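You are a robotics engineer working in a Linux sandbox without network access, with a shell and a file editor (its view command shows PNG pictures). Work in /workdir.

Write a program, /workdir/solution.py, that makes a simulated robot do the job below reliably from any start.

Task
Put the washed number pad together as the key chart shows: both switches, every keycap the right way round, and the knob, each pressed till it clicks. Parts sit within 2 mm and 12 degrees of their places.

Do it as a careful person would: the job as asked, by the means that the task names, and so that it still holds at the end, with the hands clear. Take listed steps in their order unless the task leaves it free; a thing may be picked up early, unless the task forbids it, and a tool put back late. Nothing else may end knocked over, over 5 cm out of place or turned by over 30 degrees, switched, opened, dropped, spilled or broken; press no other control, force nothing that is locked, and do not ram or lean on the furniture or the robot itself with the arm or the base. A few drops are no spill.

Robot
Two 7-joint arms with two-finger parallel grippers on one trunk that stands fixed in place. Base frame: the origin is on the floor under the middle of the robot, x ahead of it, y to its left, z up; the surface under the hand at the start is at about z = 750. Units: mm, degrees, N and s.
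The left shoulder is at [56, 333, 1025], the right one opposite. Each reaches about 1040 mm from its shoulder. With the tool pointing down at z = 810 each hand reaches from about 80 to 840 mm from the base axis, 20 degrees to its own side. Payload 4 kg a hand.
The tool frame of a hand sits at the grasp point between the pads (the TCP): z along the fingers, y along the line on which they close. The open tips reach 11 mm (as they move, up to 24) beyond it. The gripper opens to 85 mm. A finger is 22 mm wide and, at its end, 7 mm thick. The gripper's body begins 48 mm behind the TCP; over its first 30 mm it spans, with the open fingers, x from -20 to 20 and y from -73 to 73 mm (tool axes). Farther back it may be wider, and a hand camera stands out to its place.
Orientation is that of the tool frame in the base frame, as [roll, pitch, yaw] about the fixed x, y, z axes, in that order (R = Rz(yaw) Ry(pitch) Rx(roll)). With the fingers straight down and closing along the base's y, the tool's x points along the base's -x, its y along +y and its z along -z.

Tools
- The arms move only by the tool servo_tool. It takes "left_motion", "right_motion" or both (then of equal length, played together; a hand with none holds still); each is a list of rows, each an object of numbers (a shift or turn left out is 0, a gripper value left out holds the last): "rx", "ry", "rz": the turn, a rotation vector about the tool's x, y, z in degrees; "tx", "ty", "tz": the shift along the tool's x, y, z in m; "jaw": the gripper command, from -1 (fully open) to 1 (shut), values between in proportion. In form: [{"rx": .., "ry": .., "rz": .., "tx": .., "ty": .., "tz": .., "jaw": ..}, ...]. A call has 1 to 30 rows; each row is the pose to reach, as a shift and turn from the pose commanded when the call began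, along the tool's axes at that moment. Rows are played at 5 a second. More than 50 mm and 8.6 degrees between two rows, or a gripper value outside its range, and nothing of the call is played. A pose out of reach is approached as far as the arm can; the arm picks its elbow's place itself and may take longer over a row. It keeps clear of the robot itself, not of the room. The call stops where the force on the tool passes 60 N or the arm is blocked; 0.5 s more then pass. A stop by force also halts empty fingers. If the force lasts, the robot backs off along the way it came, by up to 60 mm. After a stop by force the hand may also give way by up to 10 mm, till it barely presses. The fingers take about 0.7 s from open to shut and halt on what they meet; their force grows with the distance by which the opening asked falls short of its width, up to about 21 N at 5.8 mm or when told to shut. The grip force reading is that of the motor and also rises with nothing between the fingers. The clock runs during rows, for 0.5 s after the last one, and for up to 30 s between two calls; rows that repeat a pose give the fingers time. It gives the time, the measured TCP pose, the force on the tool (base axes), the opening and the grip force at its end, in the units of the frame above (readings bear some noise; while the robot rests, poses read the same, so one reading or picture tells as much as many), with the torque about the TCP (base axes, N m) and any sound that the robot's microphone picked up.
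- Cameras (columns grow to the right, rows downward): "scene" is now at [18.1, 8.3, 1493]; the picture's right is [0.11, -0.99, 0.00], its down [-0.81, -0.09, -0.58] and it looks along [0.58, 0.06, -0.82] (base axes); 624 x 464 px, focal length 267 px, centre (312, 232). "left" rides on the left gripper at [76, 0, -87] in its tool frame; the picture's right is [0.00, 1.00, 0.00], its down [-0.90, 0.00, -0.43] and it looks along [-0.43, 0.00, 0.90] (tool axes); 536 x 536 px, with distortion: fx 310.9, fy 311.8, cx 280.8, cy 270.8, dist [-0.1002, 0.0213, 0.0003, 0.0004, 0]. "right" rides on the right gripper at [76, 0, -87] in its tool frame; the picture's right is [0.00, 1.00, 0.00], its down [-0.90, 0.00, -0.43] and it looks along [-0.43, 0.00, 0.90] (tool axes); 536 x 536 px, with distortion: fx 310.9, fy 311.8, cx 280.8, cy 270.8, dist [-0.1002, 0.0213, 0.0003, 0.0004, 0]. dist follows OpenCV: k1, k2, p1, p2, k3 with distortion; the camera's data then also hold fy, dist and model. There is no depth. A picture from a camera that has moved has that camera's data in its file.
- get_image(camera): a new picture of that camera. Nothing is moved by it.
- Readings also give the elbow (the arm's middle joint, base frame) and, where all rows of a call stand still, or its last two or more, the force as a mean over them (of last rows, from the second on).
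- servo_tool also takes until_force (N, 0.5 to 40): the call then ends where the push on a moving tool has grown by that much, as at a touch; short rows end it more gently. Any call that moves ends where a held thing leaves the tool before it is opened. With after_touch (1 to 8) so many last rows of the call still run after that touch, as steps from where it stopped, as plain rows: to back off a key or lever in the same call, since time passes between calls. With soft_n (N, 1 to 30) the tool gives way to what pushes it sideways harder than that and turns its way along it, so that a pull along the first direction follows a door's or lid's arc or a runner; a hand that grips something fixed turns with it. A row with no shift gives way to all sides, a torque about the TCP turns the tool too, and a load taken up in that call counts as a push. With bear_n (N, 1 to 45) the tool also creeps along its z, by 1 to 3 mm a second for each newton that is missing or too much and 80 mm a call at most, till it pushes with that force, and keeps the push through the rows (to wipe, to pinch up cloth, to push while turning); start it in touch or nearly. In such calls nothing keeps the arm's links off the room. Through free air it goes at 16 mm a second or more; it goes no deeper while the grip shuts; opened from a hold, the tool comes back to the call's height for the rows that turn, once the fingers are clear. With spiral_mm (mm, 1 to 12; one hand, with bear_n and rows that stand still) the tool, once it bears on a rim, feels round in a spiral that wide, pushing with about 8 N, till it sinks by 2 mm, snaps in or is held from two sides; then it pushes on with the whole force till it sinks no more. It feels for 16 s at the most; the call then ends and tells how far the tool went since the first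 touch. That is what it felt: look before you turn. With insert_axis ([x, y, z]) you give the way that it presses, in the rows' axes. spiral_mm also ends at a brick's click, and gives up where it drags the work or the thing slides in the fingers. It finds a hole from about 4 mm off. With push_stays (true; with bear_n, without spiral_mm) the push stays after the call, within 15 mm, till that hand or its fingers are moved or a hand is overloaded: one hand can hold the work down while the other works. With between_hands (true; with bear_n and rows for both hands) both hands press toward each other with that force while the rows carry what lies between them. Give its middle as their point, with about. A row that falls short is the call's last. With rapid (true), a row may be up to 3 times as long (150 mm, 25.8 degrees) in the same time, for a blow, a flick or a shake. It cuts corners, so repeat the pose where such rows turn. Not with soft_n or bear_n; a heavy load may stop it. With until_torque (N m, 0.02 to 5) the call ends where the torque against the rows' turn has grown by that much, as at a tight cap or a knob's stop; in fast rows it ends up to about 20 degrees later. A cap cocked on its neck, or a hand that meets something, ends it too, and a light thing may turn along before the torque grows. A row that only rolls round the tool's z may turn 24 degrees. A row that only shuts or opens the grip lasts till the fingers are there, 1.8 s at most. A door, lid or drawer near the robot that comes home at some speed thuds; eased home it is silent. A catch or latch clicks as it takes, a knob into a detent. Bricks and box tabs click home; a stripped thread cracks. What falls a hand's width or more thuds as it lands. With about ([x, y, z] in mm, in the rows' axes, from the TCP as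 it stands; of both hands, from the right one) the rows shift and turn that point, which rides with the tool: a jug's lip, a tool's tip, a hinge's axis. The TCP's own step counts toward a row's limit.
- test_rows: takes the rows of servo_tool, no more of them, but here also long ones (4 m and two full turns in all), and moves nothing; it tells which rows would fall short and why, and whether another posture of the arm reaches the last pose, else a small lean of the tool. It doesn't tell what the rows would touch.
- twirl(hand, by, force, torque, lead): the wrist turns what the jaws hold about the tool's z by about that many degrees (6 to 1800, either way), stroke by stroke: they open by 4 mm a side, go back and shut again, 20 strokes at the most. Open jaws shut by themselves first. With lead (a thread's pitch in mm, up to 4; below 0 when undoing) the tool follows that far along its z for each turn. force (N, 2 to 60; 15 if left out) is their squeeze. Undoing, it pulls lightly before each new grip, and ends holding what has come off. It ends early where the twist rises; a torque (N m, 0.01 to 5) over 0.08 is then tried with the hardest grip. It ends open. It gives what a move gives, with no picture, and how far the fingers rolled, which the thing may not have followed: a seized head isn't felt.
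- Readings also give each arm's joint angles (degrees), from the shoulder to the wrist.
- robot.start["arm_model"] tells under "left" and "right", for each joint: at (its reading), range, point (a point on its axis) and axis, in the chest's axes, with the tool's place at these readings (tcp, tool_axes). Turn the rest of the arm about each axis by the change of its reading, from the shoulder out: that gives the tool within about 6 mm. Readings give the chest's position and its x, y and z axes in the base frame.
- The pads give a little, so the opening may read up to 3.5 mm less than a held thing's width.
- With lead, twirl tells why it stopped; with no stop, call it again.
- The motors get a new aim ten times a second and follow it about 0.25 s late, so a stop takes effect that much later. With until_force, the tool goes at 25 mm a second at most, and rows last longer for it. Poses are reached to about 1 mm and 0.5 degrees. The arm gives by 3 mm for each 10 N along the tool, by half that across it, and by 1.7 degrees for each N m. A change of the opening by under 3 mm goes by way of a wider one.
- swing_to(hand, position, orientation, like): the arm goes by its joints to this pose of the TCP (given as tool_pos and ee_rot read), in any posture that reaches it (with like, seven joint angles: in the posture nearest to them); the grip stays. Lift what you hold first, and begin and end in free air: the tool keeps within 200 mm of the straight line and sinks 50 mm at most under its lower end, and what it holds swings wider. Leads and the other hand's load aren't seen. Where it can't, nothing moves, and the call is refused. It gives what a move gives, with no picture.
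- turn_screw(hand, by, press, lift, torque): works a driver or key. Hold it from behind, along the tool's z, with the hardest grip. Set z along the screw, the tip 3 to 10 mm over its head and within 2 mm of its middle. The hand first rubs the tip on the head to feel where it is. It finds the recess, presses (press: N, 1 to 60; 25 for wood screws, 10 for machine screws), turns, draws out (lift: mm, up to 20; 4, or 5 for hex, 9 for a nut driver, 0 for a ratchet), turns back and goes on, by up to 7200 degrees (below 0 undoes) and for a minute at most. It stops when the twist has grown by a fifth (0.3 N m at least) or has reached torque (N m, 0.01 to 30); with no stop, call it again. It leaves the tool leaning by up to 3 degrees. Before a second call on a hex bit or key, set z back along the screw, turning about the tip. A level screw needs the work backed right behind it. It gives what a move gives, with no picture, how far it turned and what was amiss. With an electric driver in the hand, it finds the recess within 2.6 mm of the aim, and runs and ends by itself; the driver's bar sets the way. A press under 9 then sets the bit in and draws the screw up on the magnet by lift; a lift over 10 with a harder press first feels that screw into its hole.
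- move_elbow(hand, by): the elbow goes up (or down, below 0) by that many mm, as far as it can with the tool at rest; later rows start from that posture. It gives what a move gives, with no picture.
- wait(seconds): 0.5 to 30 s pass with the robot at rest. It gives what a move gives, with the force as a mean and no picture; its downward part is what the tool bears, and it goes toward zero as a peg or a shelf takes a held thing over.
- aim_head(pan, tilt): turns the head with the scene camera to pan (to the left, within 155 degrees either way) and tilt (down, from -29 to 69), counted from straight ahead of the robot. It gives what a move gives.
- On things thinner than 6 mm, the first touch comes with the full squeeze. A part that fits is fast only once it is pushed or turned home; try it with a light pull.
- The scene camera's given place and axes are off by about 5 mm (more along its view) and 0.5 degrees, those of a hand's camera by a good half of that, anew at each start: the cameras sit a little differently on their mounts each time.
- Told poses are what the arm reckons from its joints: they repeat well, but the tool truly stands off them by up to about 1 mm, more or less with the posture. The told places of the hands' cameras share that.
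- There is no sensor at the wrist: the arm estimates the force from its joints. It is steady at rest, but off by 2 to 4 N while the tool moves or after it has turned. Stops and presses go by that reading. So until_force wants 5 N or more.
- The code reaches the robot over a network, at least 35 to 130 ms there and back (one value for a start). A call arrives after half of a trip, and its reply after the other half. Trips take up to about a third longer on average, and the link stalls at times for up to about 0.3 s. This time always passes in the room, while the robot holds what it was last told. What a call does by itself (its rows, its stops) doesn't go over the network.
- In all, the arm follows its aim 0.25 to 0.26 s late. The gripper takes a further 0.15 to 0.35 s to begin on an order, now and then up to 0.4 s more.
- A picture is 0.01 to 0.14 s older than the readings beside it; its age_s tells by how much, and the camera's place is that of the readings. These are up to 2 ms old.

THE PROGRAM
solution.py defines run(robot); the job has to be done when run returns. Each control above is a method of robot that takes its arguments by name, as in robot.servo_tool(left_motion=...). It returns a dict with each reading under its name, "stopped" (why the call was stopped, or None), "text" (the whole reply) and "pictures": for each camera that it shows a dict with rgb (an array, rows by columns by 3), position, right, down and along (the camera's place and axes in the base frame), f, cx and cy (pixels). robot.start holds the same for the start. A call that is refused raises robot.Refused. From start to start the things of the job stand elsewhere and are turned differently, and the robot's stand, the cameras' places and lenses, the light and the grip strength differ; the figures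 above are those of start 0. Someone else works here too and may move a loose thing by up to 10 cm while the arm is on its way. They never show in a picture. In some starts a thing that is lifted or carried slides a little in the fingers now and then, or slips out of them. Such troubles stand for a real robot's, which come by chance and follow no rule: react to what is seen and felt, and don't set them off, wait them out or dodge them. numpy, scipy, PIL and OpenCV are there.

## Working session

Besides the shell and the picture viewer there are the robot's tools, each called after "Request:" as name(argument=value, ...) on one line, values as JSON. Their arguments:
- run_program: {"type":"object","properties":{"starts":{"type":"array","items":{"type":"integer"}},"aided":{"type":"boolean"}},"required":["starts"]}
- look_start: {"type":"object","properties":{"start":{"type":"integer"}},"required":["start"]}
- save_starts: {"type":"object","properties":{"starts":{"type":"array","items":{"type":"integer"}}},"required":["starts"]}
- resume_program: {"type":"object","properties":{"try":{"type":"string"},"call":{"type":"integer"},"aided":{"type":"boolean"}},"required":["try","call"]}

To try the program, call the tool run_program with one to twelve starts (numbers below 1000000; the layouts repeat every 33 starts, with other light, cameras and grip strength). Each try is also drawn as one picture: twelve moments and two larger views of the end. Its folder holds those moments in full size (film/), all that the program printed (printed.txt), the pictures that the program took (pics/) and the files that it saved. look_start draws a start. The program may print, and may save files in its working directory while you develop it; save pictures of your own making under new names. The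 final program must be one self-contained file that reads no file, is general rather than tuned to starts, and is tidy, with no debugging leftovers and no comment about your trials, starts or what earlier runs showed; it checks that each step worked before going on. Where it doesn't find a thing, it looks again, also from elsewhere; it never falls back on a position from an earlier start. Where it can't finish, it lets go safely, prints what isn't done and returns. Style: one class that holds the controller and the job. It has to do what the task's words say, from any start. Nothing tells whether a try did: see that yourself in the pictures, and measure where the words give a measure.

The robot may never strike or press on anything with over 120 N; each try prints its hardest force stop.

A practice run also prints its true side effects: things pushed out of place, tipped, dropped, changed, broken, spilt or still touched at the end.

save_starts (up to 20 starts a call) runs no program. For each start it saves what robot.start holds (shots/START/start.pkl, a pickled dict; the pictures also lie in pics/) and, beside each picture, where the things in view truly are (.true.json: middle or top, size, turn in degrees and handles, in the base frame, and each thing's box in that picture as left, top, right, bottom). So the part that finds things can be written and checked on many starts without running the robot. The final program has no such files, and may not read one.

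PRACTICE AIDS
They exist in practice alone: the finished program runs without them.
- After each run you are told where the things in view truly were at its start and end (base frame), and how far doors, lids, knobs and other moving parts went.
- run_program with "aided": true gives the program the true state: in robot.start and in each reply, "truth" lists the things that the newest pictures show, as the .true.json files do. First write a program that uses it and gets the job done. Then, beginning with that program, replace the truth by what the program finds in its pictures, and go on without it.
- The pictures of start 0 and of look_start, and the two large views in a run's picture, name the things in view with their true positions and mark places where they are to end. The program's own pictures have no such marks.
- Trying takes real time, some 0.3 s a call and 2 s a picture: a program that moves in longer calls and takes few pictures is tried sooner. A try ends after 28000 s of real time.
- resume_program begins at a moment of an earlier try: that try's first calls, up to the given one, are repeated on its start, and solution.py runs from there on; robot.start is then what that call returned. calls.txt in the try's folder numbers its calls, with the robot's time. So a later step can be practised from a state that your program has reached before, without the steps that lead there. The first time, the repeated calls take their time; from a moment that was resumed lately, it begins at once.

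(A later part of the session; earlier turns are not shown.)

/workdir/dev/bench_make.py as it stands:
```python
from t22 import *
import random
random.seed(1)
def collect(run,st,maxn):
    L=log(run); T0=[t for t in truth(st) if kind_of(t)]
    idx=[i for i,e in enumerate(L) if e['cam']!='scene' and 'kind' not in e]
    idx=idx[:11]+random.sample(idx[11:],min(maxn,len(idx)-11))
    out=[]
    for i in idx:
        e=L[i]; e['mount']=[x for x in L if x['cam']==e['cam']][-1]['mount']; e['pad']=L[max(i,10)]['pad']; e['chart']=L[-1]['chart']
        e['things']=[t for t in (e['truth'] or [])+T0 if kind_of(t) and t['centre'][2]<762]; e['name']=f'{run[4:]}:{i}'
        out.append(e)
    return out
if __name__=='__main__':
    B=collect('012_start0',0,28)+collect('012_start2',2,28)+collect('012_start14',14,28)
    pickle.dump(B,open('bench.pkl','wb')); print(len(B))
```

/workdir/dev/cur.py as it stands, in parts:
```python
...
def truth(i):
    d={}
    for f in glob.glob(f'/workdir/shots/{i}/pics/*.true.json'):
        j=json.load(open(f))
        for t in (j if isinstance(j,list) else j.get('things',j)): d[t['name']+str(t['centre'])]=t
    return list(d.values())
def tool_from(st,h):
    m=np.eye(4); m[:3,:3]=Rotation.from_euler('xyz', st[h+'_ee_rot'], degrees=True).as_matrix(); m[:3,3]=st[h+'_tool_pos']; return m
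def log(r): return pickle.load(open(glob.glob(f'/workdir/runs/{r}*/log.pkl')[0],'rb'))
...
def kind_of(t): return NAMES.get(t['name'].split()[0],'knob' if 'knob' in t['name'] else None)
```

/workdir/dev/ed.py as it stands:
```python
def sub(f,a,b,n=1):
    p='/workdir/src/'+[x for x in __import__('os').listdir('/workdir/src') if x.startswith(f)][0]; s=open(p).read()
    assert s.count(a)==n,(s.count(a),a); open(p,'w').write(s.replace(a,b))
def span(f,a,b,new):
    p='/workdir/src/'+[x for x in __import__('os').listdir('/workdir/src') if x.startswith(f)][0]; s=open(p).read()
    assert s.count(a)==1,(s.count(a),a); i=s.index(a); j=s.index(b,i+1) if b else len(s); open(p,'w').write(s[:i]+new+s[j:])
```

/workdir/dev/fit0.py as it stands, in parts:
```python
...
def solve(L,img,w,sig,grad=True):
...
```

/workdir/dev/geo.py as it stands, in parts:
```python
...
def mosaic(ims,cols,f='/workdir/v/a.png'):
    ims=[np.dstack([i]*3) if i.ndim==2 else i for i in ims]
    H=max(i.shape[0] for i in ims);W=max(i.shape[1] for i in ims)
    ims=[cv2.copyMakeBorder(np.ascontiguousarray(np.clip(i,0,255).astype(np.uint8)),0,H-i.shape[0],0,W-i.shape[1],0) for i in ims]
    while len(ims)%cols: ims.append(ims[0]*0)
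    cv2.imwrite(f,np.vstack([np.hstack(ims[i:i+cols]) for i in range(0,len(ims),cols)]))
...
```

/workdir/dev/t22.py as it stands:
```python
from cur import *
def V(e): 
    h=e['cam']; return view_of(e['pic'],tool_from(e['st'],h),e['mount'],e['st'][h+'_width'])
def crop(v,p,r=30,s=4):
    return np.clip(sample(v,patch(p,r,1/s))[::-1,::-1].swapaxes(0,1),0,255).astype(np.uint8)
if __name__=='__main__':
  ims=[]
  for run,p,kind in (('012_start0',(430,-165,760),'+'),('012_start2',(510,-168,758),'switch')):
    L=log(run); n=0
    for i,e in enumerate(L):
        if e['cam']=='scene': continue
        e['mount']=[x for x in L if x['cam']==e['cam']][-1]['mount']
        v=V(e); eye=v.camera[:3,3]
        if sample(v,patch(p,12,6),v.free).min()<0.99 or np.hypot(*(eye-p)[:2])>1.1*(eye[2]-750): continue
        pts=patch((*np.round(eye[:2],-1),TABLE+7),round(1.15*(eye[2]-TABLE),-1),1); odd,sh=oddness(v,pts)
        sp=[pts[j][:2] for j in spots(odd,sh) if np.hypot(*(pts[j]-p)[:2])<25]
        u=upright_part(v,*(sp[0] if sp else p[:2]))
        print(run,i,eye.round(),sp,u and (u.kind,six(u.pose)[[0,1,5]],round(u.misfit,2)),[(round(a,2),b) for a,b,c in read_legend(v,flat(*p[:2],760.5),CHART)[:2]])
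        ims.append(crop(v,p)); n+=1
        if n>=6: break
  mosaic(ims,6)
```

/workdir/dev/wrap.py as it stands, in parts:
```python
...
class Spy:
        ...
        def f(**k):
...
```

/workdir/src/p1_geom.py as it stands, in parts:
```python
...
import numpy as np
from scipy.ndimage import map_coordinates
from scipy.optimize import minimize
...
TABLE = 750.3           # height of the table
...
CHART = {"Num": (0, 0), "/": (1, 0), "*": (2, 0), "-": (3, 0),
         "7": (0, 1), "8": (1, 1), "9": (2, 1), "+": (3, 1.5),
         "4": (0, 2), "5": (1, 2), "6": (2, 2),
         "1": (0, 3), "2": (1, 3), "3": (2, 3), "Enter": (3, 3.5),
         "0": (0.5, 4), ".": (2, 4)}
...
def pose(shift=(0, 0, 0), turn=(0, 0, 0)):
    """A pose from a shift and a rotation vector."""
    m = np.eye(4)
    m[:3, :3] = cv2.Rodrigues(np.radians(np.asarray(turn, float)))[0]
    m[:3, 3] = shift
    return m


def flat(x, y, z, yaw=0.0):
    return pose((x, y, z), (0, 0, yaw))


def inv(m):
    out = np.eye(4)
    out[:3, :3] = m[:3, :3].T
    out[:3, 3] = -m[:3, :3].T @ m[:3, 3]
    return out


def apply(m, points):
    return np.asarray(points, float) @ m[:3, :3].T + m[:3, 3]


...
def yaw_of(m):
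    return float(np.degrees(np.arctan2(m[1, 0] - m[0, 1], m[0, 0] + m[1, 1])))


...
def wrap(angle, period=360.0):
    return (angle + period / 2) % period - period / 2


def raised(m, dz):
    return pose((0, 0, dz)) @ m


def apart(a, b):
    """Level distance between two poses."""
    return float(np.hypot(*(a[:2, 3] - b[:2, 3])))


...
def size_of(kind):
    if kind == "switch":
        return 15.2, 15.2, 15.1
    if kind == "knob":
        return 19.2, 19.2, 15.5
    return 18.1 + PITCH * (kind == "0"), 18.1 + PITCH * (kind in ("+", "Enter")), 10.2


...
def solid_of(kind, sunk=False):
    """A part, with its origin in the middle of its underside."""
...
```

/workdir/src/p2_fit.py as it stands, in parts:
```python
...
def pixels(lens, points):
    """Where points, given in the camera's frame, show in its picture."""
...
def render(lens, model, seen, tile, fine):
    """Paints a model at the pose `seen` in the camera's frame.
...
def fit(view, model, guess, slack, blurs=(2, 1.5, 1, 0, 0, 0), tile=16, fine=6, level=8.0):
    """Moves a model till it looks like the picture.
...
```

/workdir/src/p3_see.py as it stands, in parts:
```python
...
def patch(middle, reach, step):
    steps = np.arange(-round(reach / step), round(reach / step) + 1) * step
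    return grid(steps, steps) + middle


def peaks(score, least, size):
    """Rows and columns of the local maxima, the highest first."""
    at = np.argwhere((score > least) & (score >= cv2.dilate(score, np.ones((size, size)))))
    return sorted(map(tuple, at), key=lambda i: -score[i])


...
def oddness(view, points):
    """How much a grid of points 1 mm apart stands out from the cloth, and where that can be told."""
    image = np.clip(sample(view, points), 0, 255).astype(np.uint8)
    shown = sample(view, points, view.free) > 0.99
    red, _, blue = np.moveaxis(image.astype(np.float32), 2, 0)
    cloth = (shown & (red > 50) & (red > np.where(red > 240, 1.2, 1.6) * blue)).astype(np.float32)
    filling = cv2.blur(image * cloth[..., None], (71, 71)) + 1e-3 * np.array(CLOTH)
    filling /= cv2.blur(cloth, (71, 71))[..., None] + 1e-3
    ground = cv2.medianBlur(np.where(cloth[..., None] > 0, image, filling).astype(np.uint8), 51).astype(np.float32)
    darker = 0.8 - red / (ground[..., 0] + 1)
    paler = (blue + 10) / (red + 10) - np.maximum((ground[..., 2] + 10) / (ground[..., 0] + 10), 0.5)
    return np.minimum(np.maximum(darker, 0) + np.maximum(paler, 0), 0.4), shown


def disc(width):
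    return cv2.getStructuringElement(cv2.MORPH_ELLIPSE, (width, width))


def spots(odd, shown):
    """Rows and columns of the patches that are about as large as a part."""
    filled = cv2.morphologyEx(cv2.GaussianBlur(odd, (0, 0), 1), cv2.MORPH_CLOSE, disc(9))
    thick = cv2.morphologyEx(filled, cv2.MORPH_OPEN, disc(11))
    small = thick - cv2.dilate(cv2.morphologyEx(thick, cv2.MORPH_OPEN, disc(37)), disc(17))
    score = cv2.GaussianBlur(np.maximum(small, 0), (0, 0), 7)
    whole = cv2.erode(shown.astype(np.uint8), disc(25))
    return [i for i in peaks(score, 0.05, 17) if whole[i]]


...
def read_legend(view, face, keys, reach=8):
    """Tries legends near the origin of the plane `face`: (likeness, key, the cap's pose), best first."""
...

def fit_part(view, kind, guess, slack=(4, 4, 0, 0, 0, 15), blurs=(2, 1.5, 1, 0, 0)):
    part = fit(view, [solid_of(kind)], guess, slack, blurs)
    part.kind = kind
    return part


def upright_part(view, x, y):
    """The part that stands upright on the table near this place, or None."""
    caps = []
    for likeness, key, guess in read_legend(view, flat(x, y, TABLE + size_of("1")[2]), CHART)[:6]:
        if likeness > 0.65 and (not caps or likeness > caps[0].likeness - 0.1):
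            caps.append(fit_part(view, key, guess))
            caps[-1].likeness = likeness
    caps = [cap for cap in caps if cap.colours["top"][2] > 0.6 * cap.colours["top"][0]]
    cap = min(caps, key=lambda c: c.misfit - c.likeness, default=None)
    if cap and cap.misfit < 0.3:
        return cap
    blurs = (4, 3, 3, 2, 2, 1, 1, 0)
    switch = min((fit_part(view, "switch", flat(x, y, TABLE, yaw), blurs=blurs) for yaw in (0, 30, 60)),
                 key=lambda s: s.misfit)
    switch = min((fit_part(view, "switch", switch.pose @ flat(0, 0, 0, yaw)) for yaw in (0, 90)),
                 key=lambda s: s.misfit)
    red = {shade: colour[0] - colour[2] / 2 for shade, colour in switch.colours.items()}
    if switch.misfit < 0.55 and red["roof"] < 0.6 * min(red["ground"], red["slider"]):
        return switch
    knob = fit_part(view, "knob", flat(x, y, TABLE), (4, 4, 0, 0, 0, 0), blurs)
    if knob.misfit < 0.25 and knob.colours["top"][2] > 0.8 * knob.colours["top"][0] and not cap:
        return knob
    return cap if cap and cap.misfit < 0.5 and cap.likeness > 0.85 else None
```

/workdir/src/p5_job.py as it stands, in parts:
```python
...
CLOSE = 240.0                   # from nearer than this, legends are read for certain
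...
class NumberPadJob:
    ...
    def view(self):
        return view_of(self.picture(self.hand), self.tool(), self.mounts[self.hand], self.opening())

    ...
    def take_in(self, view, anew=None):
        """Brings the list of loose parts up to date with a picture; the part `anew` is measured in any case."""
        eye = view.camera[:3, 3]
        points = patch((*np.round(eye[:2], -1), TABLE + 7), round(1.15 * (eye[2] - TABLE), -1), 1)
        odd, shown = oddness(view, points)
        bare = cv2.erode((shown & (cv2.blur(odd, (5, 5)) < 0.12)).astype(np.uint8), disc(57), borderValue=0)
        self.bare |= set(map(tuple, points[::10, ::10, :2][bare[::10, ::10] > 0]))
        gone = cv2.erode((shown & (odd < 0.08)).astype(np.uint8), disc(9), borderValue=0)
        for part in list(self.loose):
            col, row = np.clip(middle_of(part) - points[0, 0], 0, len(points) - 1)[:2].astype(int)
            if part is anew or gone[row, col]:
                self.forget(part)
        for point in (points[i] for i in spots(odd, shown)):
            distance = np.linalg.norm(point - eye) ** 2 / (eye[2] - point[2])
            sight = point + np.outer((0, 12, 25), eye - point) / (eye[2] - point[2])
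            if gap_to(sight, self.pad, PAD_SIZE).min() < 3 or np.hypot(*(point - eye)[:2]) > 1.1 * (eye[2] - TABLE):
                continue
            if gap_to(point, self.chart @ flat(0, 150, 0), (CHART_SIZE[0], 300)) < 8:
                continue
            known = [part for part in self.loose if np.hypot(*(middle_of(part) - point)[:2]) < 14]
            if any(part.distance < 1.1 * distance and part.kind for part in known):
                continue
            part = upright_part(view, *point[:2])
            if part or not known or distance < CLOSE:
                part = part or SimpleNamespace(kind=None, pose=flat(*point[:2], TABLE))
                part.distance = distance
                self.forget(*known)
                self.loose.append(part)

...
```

View /workdir/v/a.png

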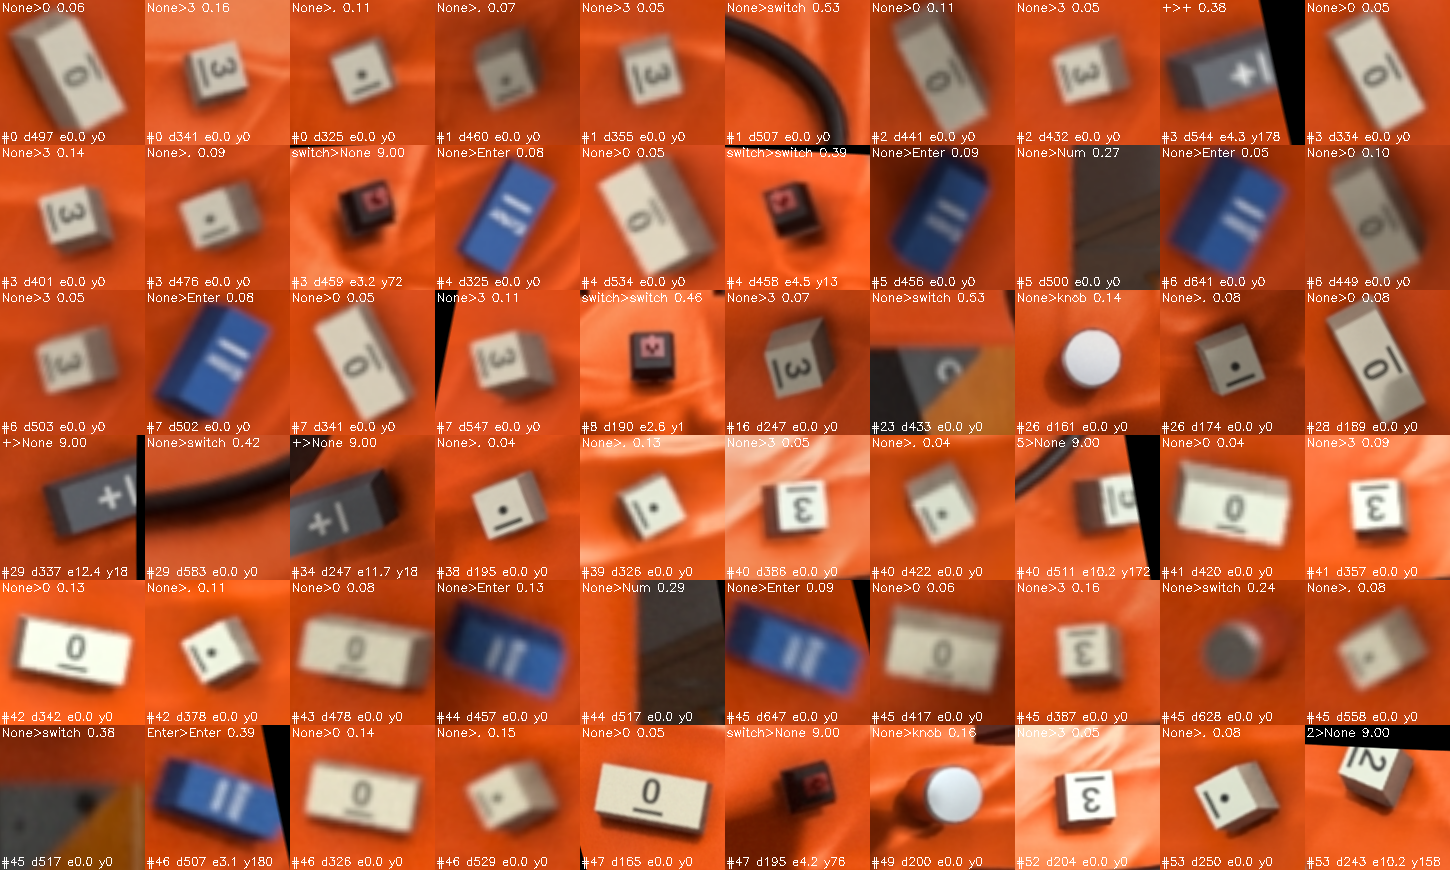

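```bash
cd /workdir/dev; python3 - <<'E'
s=open('bench_make.py').read()
s=s.replace("T0=[t for t in truth(st) if kind_of(t)]","T0=list({t['name']+str(t['centre']):t for t in truth(st%33)+[t for e in L for t in e['truth'] or []] if kind_of(t)}.values())+EXTRA.get(st,[])")
s=s.replace("random.seed(1)","random.seed(1)\nEXTRA={0:[dict(name='knob',centre=[519.3,342.3,758],yaw=0)],2:[dict(name='knob',centre=[545,213,758],yaw=0)],14:[dict(name='knob',centre=[699,294,758],yaw=0)]}")
open('bench_make.py','w').write(s)
E
python3 bench_make.py; cat > t24.py <<'E'
from t22 import *
B=pickle.load(open('bench.pkl','rb'))
cases=[]
for e in B:
    v=V(e); eye=v.camera[:3,3]
    pts=patch((*np.round(eye[:2],-1),TABLE+7),round(1.15*(eye[2]-TABLE),-1),1); odd,sh=oddness(v,pts)
    for j in spots(odd,sh):
        for t in e['things']:
            if kind_of(t) in('switch','knob') and np.hypot(*(pts[j][:2]-t['centre'][:2]))<14 and np.hypot(*(pts[j]-eye)[:2])<1.1*(eye[2]-TABLE): cases.append((e,pts[j],t)); break
pickle.dump(cases,open('sw.pkl','wb')); print(len(cases),sum(kind_of(c[2])=='knob' for c in cases))
E
python3 t24.py; cat > t25.py <<'E'
from t22 import *
cases=pickle.load(open('sw.pkl','rb'))
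def var(v,x,y,kind,tile,k):
    px=v.lens[0]/np.linalg.norm(v.camera[:3,3]-(x,y,TABLE))
    bl=tuple(np.array((3,3,2,2,1.3))*px*k); s=(4,4,0,0,0,15*(kind=='switch'))
    c=[fit(v,[solid_of(kind)],flat(x,y,TABLE,yaw),s,bl,tile,3) for yaw in ((0,30,60) if kind=='switch' else (0,))]
    c=min((fit_part(v,kind,p.pose,s) for p in c),key=lambda p:p.misfit)
    return min((fit_part(v,kind,c.pose@flat(0,0,0,yaw),s) for yaw in (0,90)),key=lambda p:p.misfit)
for kind in ('switch','knob'):
  for tile,k in ((16,1),(32,1),(64,1),(64,0.6)):
    o=[]
    for e,p,t in cases:
        if kind_of(t)!=kind: continue
        u=var(V(e),*p[:2],kind,tile,k); o.append((np.hypot(*(u.pose[:2,3]-t['centre'][:2])),abs(wrap(yaw_of(u.pose)-t['yaw'],90)),abs(wrap(yaw_of(u.pose)-t['yaw'],180))>45,u.misfit))
    o=np.array(o); print(kind,tile,k,'err',np.sort(o[:,0])[-5:],'yaw',np.sort(o[:,1])[-4:],o[:,2].sum(),'misfit',np.sort(o[:,3])[-8:])
E
python3 t25.py
```

```text
117
72 36
switch 16 1 err [2.98 3.12 3.93 4.16 4.4 ] yaw [16.8  19.17 28.25 33.33] 4.0 misfit [0.37 0.41 0.47 0.51 0.53 0.67 0.67 0.82]
switch 32 1 err [2.69 2.72 3.12 4.13 4.58] yaw [ 7.39 20.25 20.87 34.85] 3.0 misfit [0.32 0.38 0.42 0.44 0.51 0.52 0.53 0.69]
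switch 64 1 err [2.84 3.12 4.07 4.48 4.66] yaw [20.15 24.23 35.06 36.88] 6.0 misfit [0.43 0.47 0.48 0.5  0.55 0.62 0.64 0.8 ]
switch 64 0.6 err [3.1  3.33 4.05 4.54 4.64] yaw [ 6.71  8.25 32.99 33.47] 4.0 misfit [0.36 0.42 0.46 0.5  0.52 0.53 0.63 0.74]
knob 16 1 err [2.13 2.17 2.9  4.34 4.9 ] yaw [41. 41. 41. 41.] 22.0 misfit [0.14 0.17 0.18 0.19 0.22 0.28 0.47 0.58]
knob 32 1 err [2.05 2.11 2.21 2.63 4.19] yaw [41. 41. 41. 41.] 21.0 misfit [0.13 0.14 0.18 0.19 0.21 0.23 0.31 0.46]
knob 64 1 err [2.05 2.06 2.25 2.55 3.22] yaw [41. 41. 41. 41.] 20.0 misfit [0.14 0.14 0.18 0.19 0.21 0.23 0.42 0.45]
knob 64 0.6 err [2.06 2.22 2.24 2.28 2.47] yaw [41. 41. 41. 41.] 21.0 misfit [0.12 0.14 0.17 0.19 0.21 0.22 0.41 0.41]
```

```bash
cd /workdir/dev; cat > e1.py <<'E'
from ed import *
span('p3','def spots(odd, shown):','SPOT = ','''def on_a_line(odd, row, col):
    """Whether what stands out here runs on to both sides, as a cable or an edge does."""
    around = cv2.warpPolar(odd, (36, 72), (int(col), int(row)), 36, cv2.INTER_LINEAR + cv2.WARP_FILL_OUTLIERS)
    ways = 5 * np.flatnonzero(maximum_filter1d(around, 5, 0, mode="wrap")[:, 6:].min(1) > 0.3)
    return len(ways) > 0 and abs(wrap(ways - ways[:, None])).max() > 135


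def spots(odd, shown):
    """Rows and columns of the patches that are about as large as a part."""
    filled = cv2.morphologyEx(cv2.GaussianBlur(odd, (0, 0), 1), cv2.MORPH_CLOSE, disc(9))
    thick = cv2.morphologyEx(filled, cv2.MORPH_OPEN, disc(11))
    small = thick - cv2.dilate(cv2.morphologyEx(thick, cv2.MORPH_OPEN, disc(37)), disc(17))
    score = cv2.GaussianBlur(np.maximum(small, 0), (0, 0), 7)
    whole = cv2.erode(shown.astype(np.uint8), disc(31))
    return [i for i in peaks(score, 0.05, 17) if whole[i] and not on_a_line(odd, *i)]


''')
sub('p1','import map_coordinates','import map_coordinates, maximum_filter1d')
span('p3','def fit_part(',None,'''def fit_part(view, kind, guess, slack=(4, 4, 0, 0, 0, 15), blurs=(2, 1.5, 1, 0, 0)):
    part = fit(view, [solid_of(kind)], guess, slack, blurs)
    part.kind = kind
    return part


def nearest_switch(view, guesses, reach):
    """Of these poses, shifted by up to `reach`, the one where a dark housing with a red slider shows best."""
    found = []
    for guess in guesses:
        seen = inv(view.camera) @ guess
        (rows, cols), share, shades = render(view.lens, [solid_of("switch")], seen, 2, 2)
        red = share @ np.float32([{"ground": 200, "slider": 170, "stem": 90}.get(shade, 45) for shade in shades])
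        n = round(reach * view.lens[0] / seen[2, 3])
        image = np.pad(view.rgb[..., 0], n, "edge")[rows.start:rows.stop + 2 * n, cols.start:cols.stop + 2 * n]
        _, likeness, _, at = cv2.minMaxLoc(cv2.matchTemplate(image, red, cv2.TM_CCOEFF_NORMED))
        axes = pixels(view.lens, apply(seen, np.eye(3) * (1, 1, 0) + (0, 0, 8)))
        found.append((likeness, guess @ flat(*np.linalg.solve((axes[:2] - axes[2]).T, np.subtract(at, n)), 0)))
    return max(found, key=lambda f: f[0])[1]


def upright_part(view, x, y):
    """The part that stands upright on the table near this place, or None."""
    caps = []
    for likeness, key, guess in read_legend(view, flat(x, y, TABLE + size_of("1")[2]), CHART)[:6]:
        if likeness > 0.65 and (not caps or likeness > caps[0].likeness - 0.1):
            caps.append(fit_part(view, key, guess))
            caps[-1].likeness = likeness
    caps = [cap for cap in caps if cap.colours["top"][2] > 0.6 * cap.colours["top"][0]]
    cap = min(caps, key=lambda c: c.misfit - c.likeness, default=None)
    if cap and cap.misfit < (0.5 if cap.likeness > 0.85 else 0.3):
        return cap
    knob = flat(x, y, TABLE)
    blurs = np.array([2, 2, 1.2, 1.2, 0.8]) * view.lens[0] / np.linalg.norm((view.camera - knob)[:3, 3])
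    knob = fit(view, [solid_of("knob")], knob, (4, 4, 0, 0, 0, 0), blurs, tile=64, fine=3).pose
    knob = fit_part(view, "knob", knob, (4, 4, 0, 0, 0, 0))
    if knob.misfit < 0.28 and knob.colours["top"][2] > 0.8 * knob.colours["top"][0]:
        return knob
    switch = nearest_switch(view, [flat(x, y, TABLE, yaw) for yaw in range(0, 90, 10)], 7)
    switch = min((fit_part(view, "switch", switch @ flat(0, 0, 0, yaw), blurs=(1, 1, 0, 0)) for yaw in (0, 90)),
                 key=lambda s: s.misfit)
    red = {shade: colour[0] - colour[2] for shade, colour in switch.colours.items()}
    return switch if switch.misfit < 0.5 and red["roof"] < min(red["ground"], red["slider"]) - 25 else None
''')
E
python3 e1.py; export OMP_NUM_THREADS=1 OPENBLAS_NUM_THREADS=1; python3 bench.py; python3 - <<'E'
import pickle,numpy as np
R=pickle.load(open('/workdir/dev/bench_out.pkl','rb'))
for k in('switch','knob'):
    print(k,np.sort([x['misfit'] for x in R if x['kind']==k==x['true']])[-10:].round(2))
print(np.sort([(x['col']['slider'][0]-x['col']['slider'][2])-(x['col']['roof'][0]-x['col']['roof'][2]) for x in R if x['kind']=='switch'])[:8].round())
c=[x for x in R if x['like']]; print(np.sort([x['misfit'] for x in c])[-8:].round(2),np.sort([x['like'] for x in c])[:8].round(2))
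E
```

```text
cpu/pic 0.3541911627863248
spots 594 real 419 none 175 bad 49
switch [0.24 0.25 0.25 0.25 0.29 0.32 0.33 0.37 0.43 0.49]
knob [0.13 0.15 0.15 0.15 0.16 0.17 0.17 0.19 0.24 0.27]
[32. 32. 43. 51. 51. 52. 57. 64.]
[0.26 0.27 0.29 0.29 0.32 0.32 0.38 0.39] [0.7  0.74 0.79 0.79 0.83 0.83 0.83 0.84]
```

View /workdir/v/a.png

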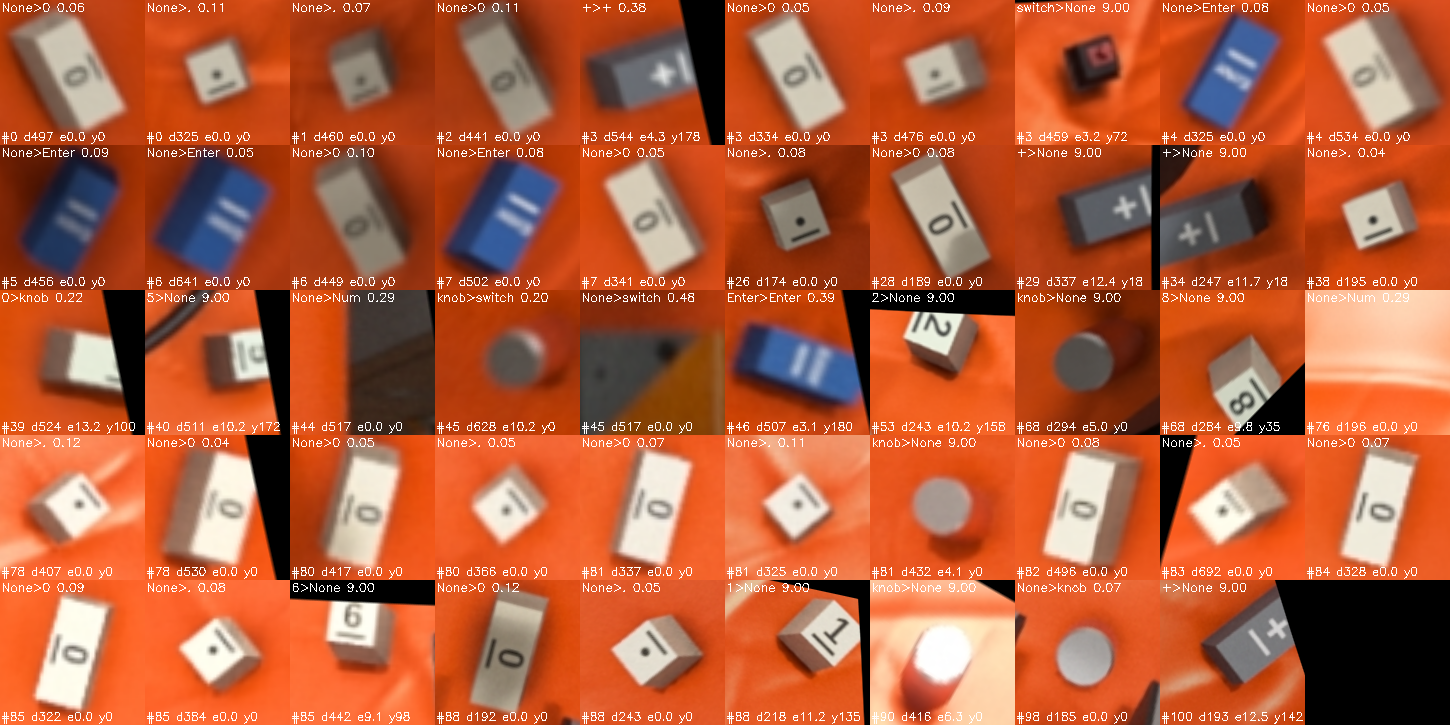

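```bash
cd /workdir/dev; cat > e2.py <<'E'
from ed import *
sub('p3','return np.minimum(np.maximum(darker, 0) + np.maximum(paler, 0), 0.4), shown','return np.minimum(np.maximum(darker, 0) + np.maximum(paler, 0), 0.4) * shown, shown')
span('p3','def upright_part(',None,'''def along_sight(view, point, height):
    """The place on the table under where the line of sight to a point is this high."""
    way = view.camera[:3, 3] - point
    return flat(*(point + way * (TABLE + height - point[2]) / way[2])[:2], TABLE)


def upright_part(view, point):
    """The part that stands upright on the table near this point, or None."""
    caps = []
    for likeness, key, guess in read_legend(view, raised(along_sight(view, point, 6), size_of("1")[2]), CHART, 11)[:6]:
        if likeness > 0.65 and (not caps or likeness > caps[0].likeness - 0.1):
            cap = fit_part(view, key, guess)
            top, ink, cap.likeness = cap.colours["top"], cap.colours["ink"], likeness
            if top[2] > 0.6 * top[0] and abs(top[0] - ink[0]) > 0.2 * top[0]:
                caps.append(cap)
    cap = min(caps, key=lambda c: c.misfit - c.likeness, default=None)
    if cap and cap.misfit < (0.5 if cap.likeness > 0.85 else 0.3):
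        return cap
    blurs = np.array([2, 2, 1.2, 1.2, 0.8]) * view.lens[0] / np.linalg.norm(view.camera[:3, 3] - point)
    knob = fit(view, [solid_of("knob")], along_sight(view, point, 13), (4, 4, 0, 0, 0, 0), blurs, tile=64, fine=3)
    knob = fit_part(view, "knob", knob.pose, (4, 4, 0, 0, 0, 0))
    if knob.misfit < 0.28 and knob.colours["top"][2] > 0.8 * knob.colours["top"][0]:
        return knob
    switch = nearest_switch(view, [flat(*point[:2], TABLE, yaw) for yaw in range(0, 90, 10)], 7)
    switch = min((fit_part(view, "switch", switch @ flat(0, 0, 0, yaw), blurs=(1, 1, 0, 0)) for yaw in (0, 90)),
                 key=lambda s: s.misfit)
    red = {shade: colour[0] - colour[2] for shade, colour in switch.colours.items()}
    return switch if switch.misfit < 0.5 and red["roof"] < min(red["ground"], red["slider"]) - 25 else None
''')
sub('p5','''            part = upright_part(view, *point[:2])
            if part or not known or distance < CLOSE:
''','''            part = upright_part(view, point)
            if part or not any(other.kind or other.distance < distance for other in known):
''')
s=open('bench_make.py').read()
s=s.replace("EXTRA={0:[","EXTRA={0:[dict(name='zero',centre=[439,62.5,755],yaw=28.5),dict(name='dot',centre=[463.6,333,755],yaw=-69.5),dict(name='enter',centre=[473,-254.6,755],yaw=60.5),").replace("14:[dict(name='knob'","14:[dict(name='zero',centre=[603,48,755],yaw=166),dict(name='dot',centre=[667,146,755],yaw=40),dict(name='knob',centre=[699,152,758],yaw=0),dict(name='knob'")
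open('bench_make.py','w').write(s)
E
python3 e2.py; export OMP_NUM_THREADS=1 OPENBLAS_NUM_THREADS=1; python3 bench_make.py; python3 bench.py;  python3 - <<'E'
import pickle,numpy as np,cv2
from geo import mosaic
R=pickle.load(open('/workdir/dev/bench_out.pkl','rb'))
a=cv2.imread('/workdir/v/a.png')
mosaic([cv2.resize(x['im'],(72,72)) for x in R if not x['true'] and not x['kind']][::2][:80],20); b=cv2.imread('/workdir/v/a.png')
cv2.imwrite('/workdir/v/a.png',np.vstack([a,b]))
E
```

```text
117
cpu/pic 0.41372871346153833
spots 616 real 429 none 187 bad 5Traceback (most recent call last):
  File "<stdin>", line 6, in <module>
    return _nx.concatenate(arrs, 0, dtype=dtype, casting=casting)
           ~~~~~~~~~~~~~~~^^^^^^^^^^^^^^^^^^^^^^^^^^^^^^^^^^^^^^^
ValueError: all the input array dimensions except for the concatenation axis must match exactly, but along dimension 1, the array at index 0 has size 1450 and the array at index 1 has size 1440
```

View /workdir/v/a.png

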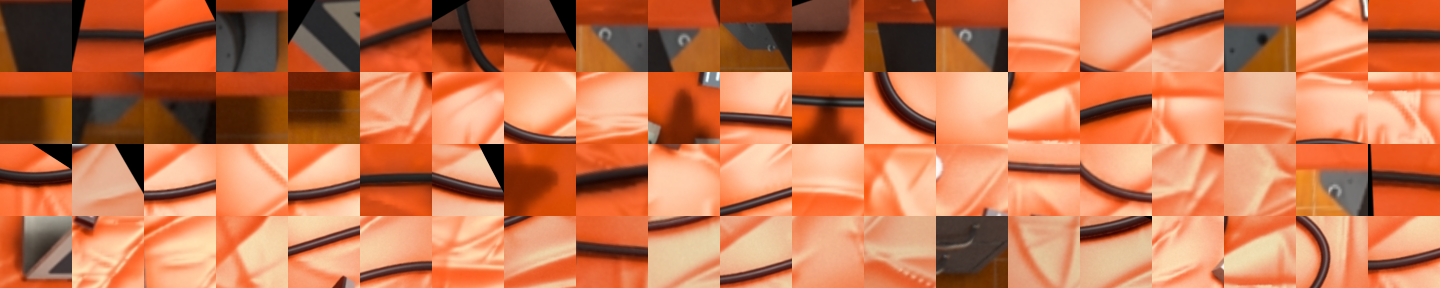

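```bash
cd /workdir/dev; cat > t26.py <<'E'
from t22 import *
H=[]
for r in ('012_start0','012_start2','012_start14'):
    n=0
    for i,e in enumerate(log(r)):
        if 'held' in e:
            if e['kind']=='knob':
                n+=1
                if n%4!=1: continue
            e['name']=f'{r[9:]}:{i}'; H.append(e)
pickle.dump(H,open('held.pkl','wb'))
ims=[]
for e in H:
    if e['kind'] in CHART: continue
    v=V(e); g=e['guess']; k=e['kind']; T=tool_from(e['st'],e['cam']); o=[]
    for d in (0,-2.5,2.5,-5,5,-8,8):
        gg=pose(T[:3,0]*d)@g
        a=fit(v,[solid_of(k)],gg,(3,3,0,0,0,0),(6,6,4,4,3),tile=64,fine=3,level=14)
        p=fit(v,[solid_of(k)],gg,(1.5,1.5,0,0,0,0),tile=8)
        o.append(f'{apart(a.pose,gg):.1f}/{a.misfit:.2f},{apart(p.pose,gg):.1f}/{p.misfit:.2f}')
    print(e['name'],k,*o)
    c=pixels(v.lens,apply(inv(v.camera),apply(g,(0,0,8)))).astype(int); ims.append(cv2.resize(e['pic']['rgb'][c[1]-50:c[1]+50,c[0]-50:c[0]+50,::-1],None,fx=2,fy=2))
mosaic(ims,6)
E
python3 t26.py
```

```text
0:10 switch 1.2/0.09,0.2/1.04 0.4/0.06,0.2/0.09 0.7/0.12,1.1/0.33 0.6/0.15,0.8/0.70 1.8/0.12,1.4/0.29 1.4/0.25,0.4/0.82 0.6/0.41,0.4/0.43
0:12 switch 2.0/0.51,0.3/0.04 1.5/0.39,0.1/0.74 0.9/0.29,0.3/0.40 0.2/0.37,1.6/0.82 1.0/0.44,0.6/0.27 0.1/0.21,1.8/0.56 1.1/0.53,0.4/0.55
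0:160 knob 0.1/0.07,0.1/0.12 0.9/0.07,1.0/0.40 0.7/0.20,1.5/0.48 1.4/0.24,0.9/1.04 1.9/0.38,0.9/1.14 2.0/0.37,1.4/0.76 2.0/0.58,0.1/1.03
2:11 switch 3.0/0.38,1.1/0.09 3.1/0.33,1.2/0.09 0.6/0.34,0.1/0.46 1.1/0.28,1.4/0.54 2.7/0.28,0.9/0.28 0.7/0.23,1.3/0.34 1.5/0.45,1.4/0.33
14:10 switch 1.4/0.34,0.4/0.19 1.0/0.17,0.7/0.56 1.0/0.45,0.7/0.33 1.1/0.19,0.9/0.51 1.5/0.17,0.1/0.50 2.2/0.44,0.2/0.64 1.9/0.23,0.8/0.40
14:12 switch 1.0/0.09,0.2/0.17 0.6/0.13,0.8/0.64 2.3/0.09,0.7/0.72 0.7/0.20,0.1/0.83 3.1/0.25,0.3/0.73 1.3/0.24,0.8/0.57 2.6/0.44,0.5/0.28
14:179 knob 1.9/0.42,0.4/0.40 0.9/0.47,0.5/0.85 1.4/0.70,1.0/0.32 1.4/0.46,0.5/0.58 2.8/0.78,0.1/0.79 2.3/0.34,0.1/0.97 2.8/0.92,0.7/0.84
14:188 knob 0.3/0.31,0.5/0.27 0.5/0.38,1.2/0.74 0.5/0.57,1.2/0.62 0.8/0.49,0.3/0.97 1.2/0.45,0.3/0.71 2.5/0.30,1.4/0.84 2.6/0.94,1.1/0.86
14:197 knob 0.1/0.27,0.4/0.24 0.9/0.45,1.2/0.45 0.4/0.61,1.2/0.58 0.8/0.48,0.4/0.82 2.8/0.77,0.3/0.66 2.5/0.33,1.2/0.92 3.0/0.95,1.1/0.84
14:207 knob 2.0/0.38,0.6/0.28 0.9/0.41,1.3/0.55 1.7/0.72,1.2/0.27 0.5/0.48,0.2/0.80 1.7/0.75,0.1/0.66 2.6/0.36,1.3/0.91 2.5/0.87,0.9/0.81
14:216 knob 1.9/0.46,0.2/0.28 0.7/0.47,1.0/0.44 1.5/0.70,1.1/0.73 0.8/0.52,0.2/0.84 2.4/0.72,0.4/0.70 2.4/0.34,0.9/0.83 2.6/0.90,1.1/0.87
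```

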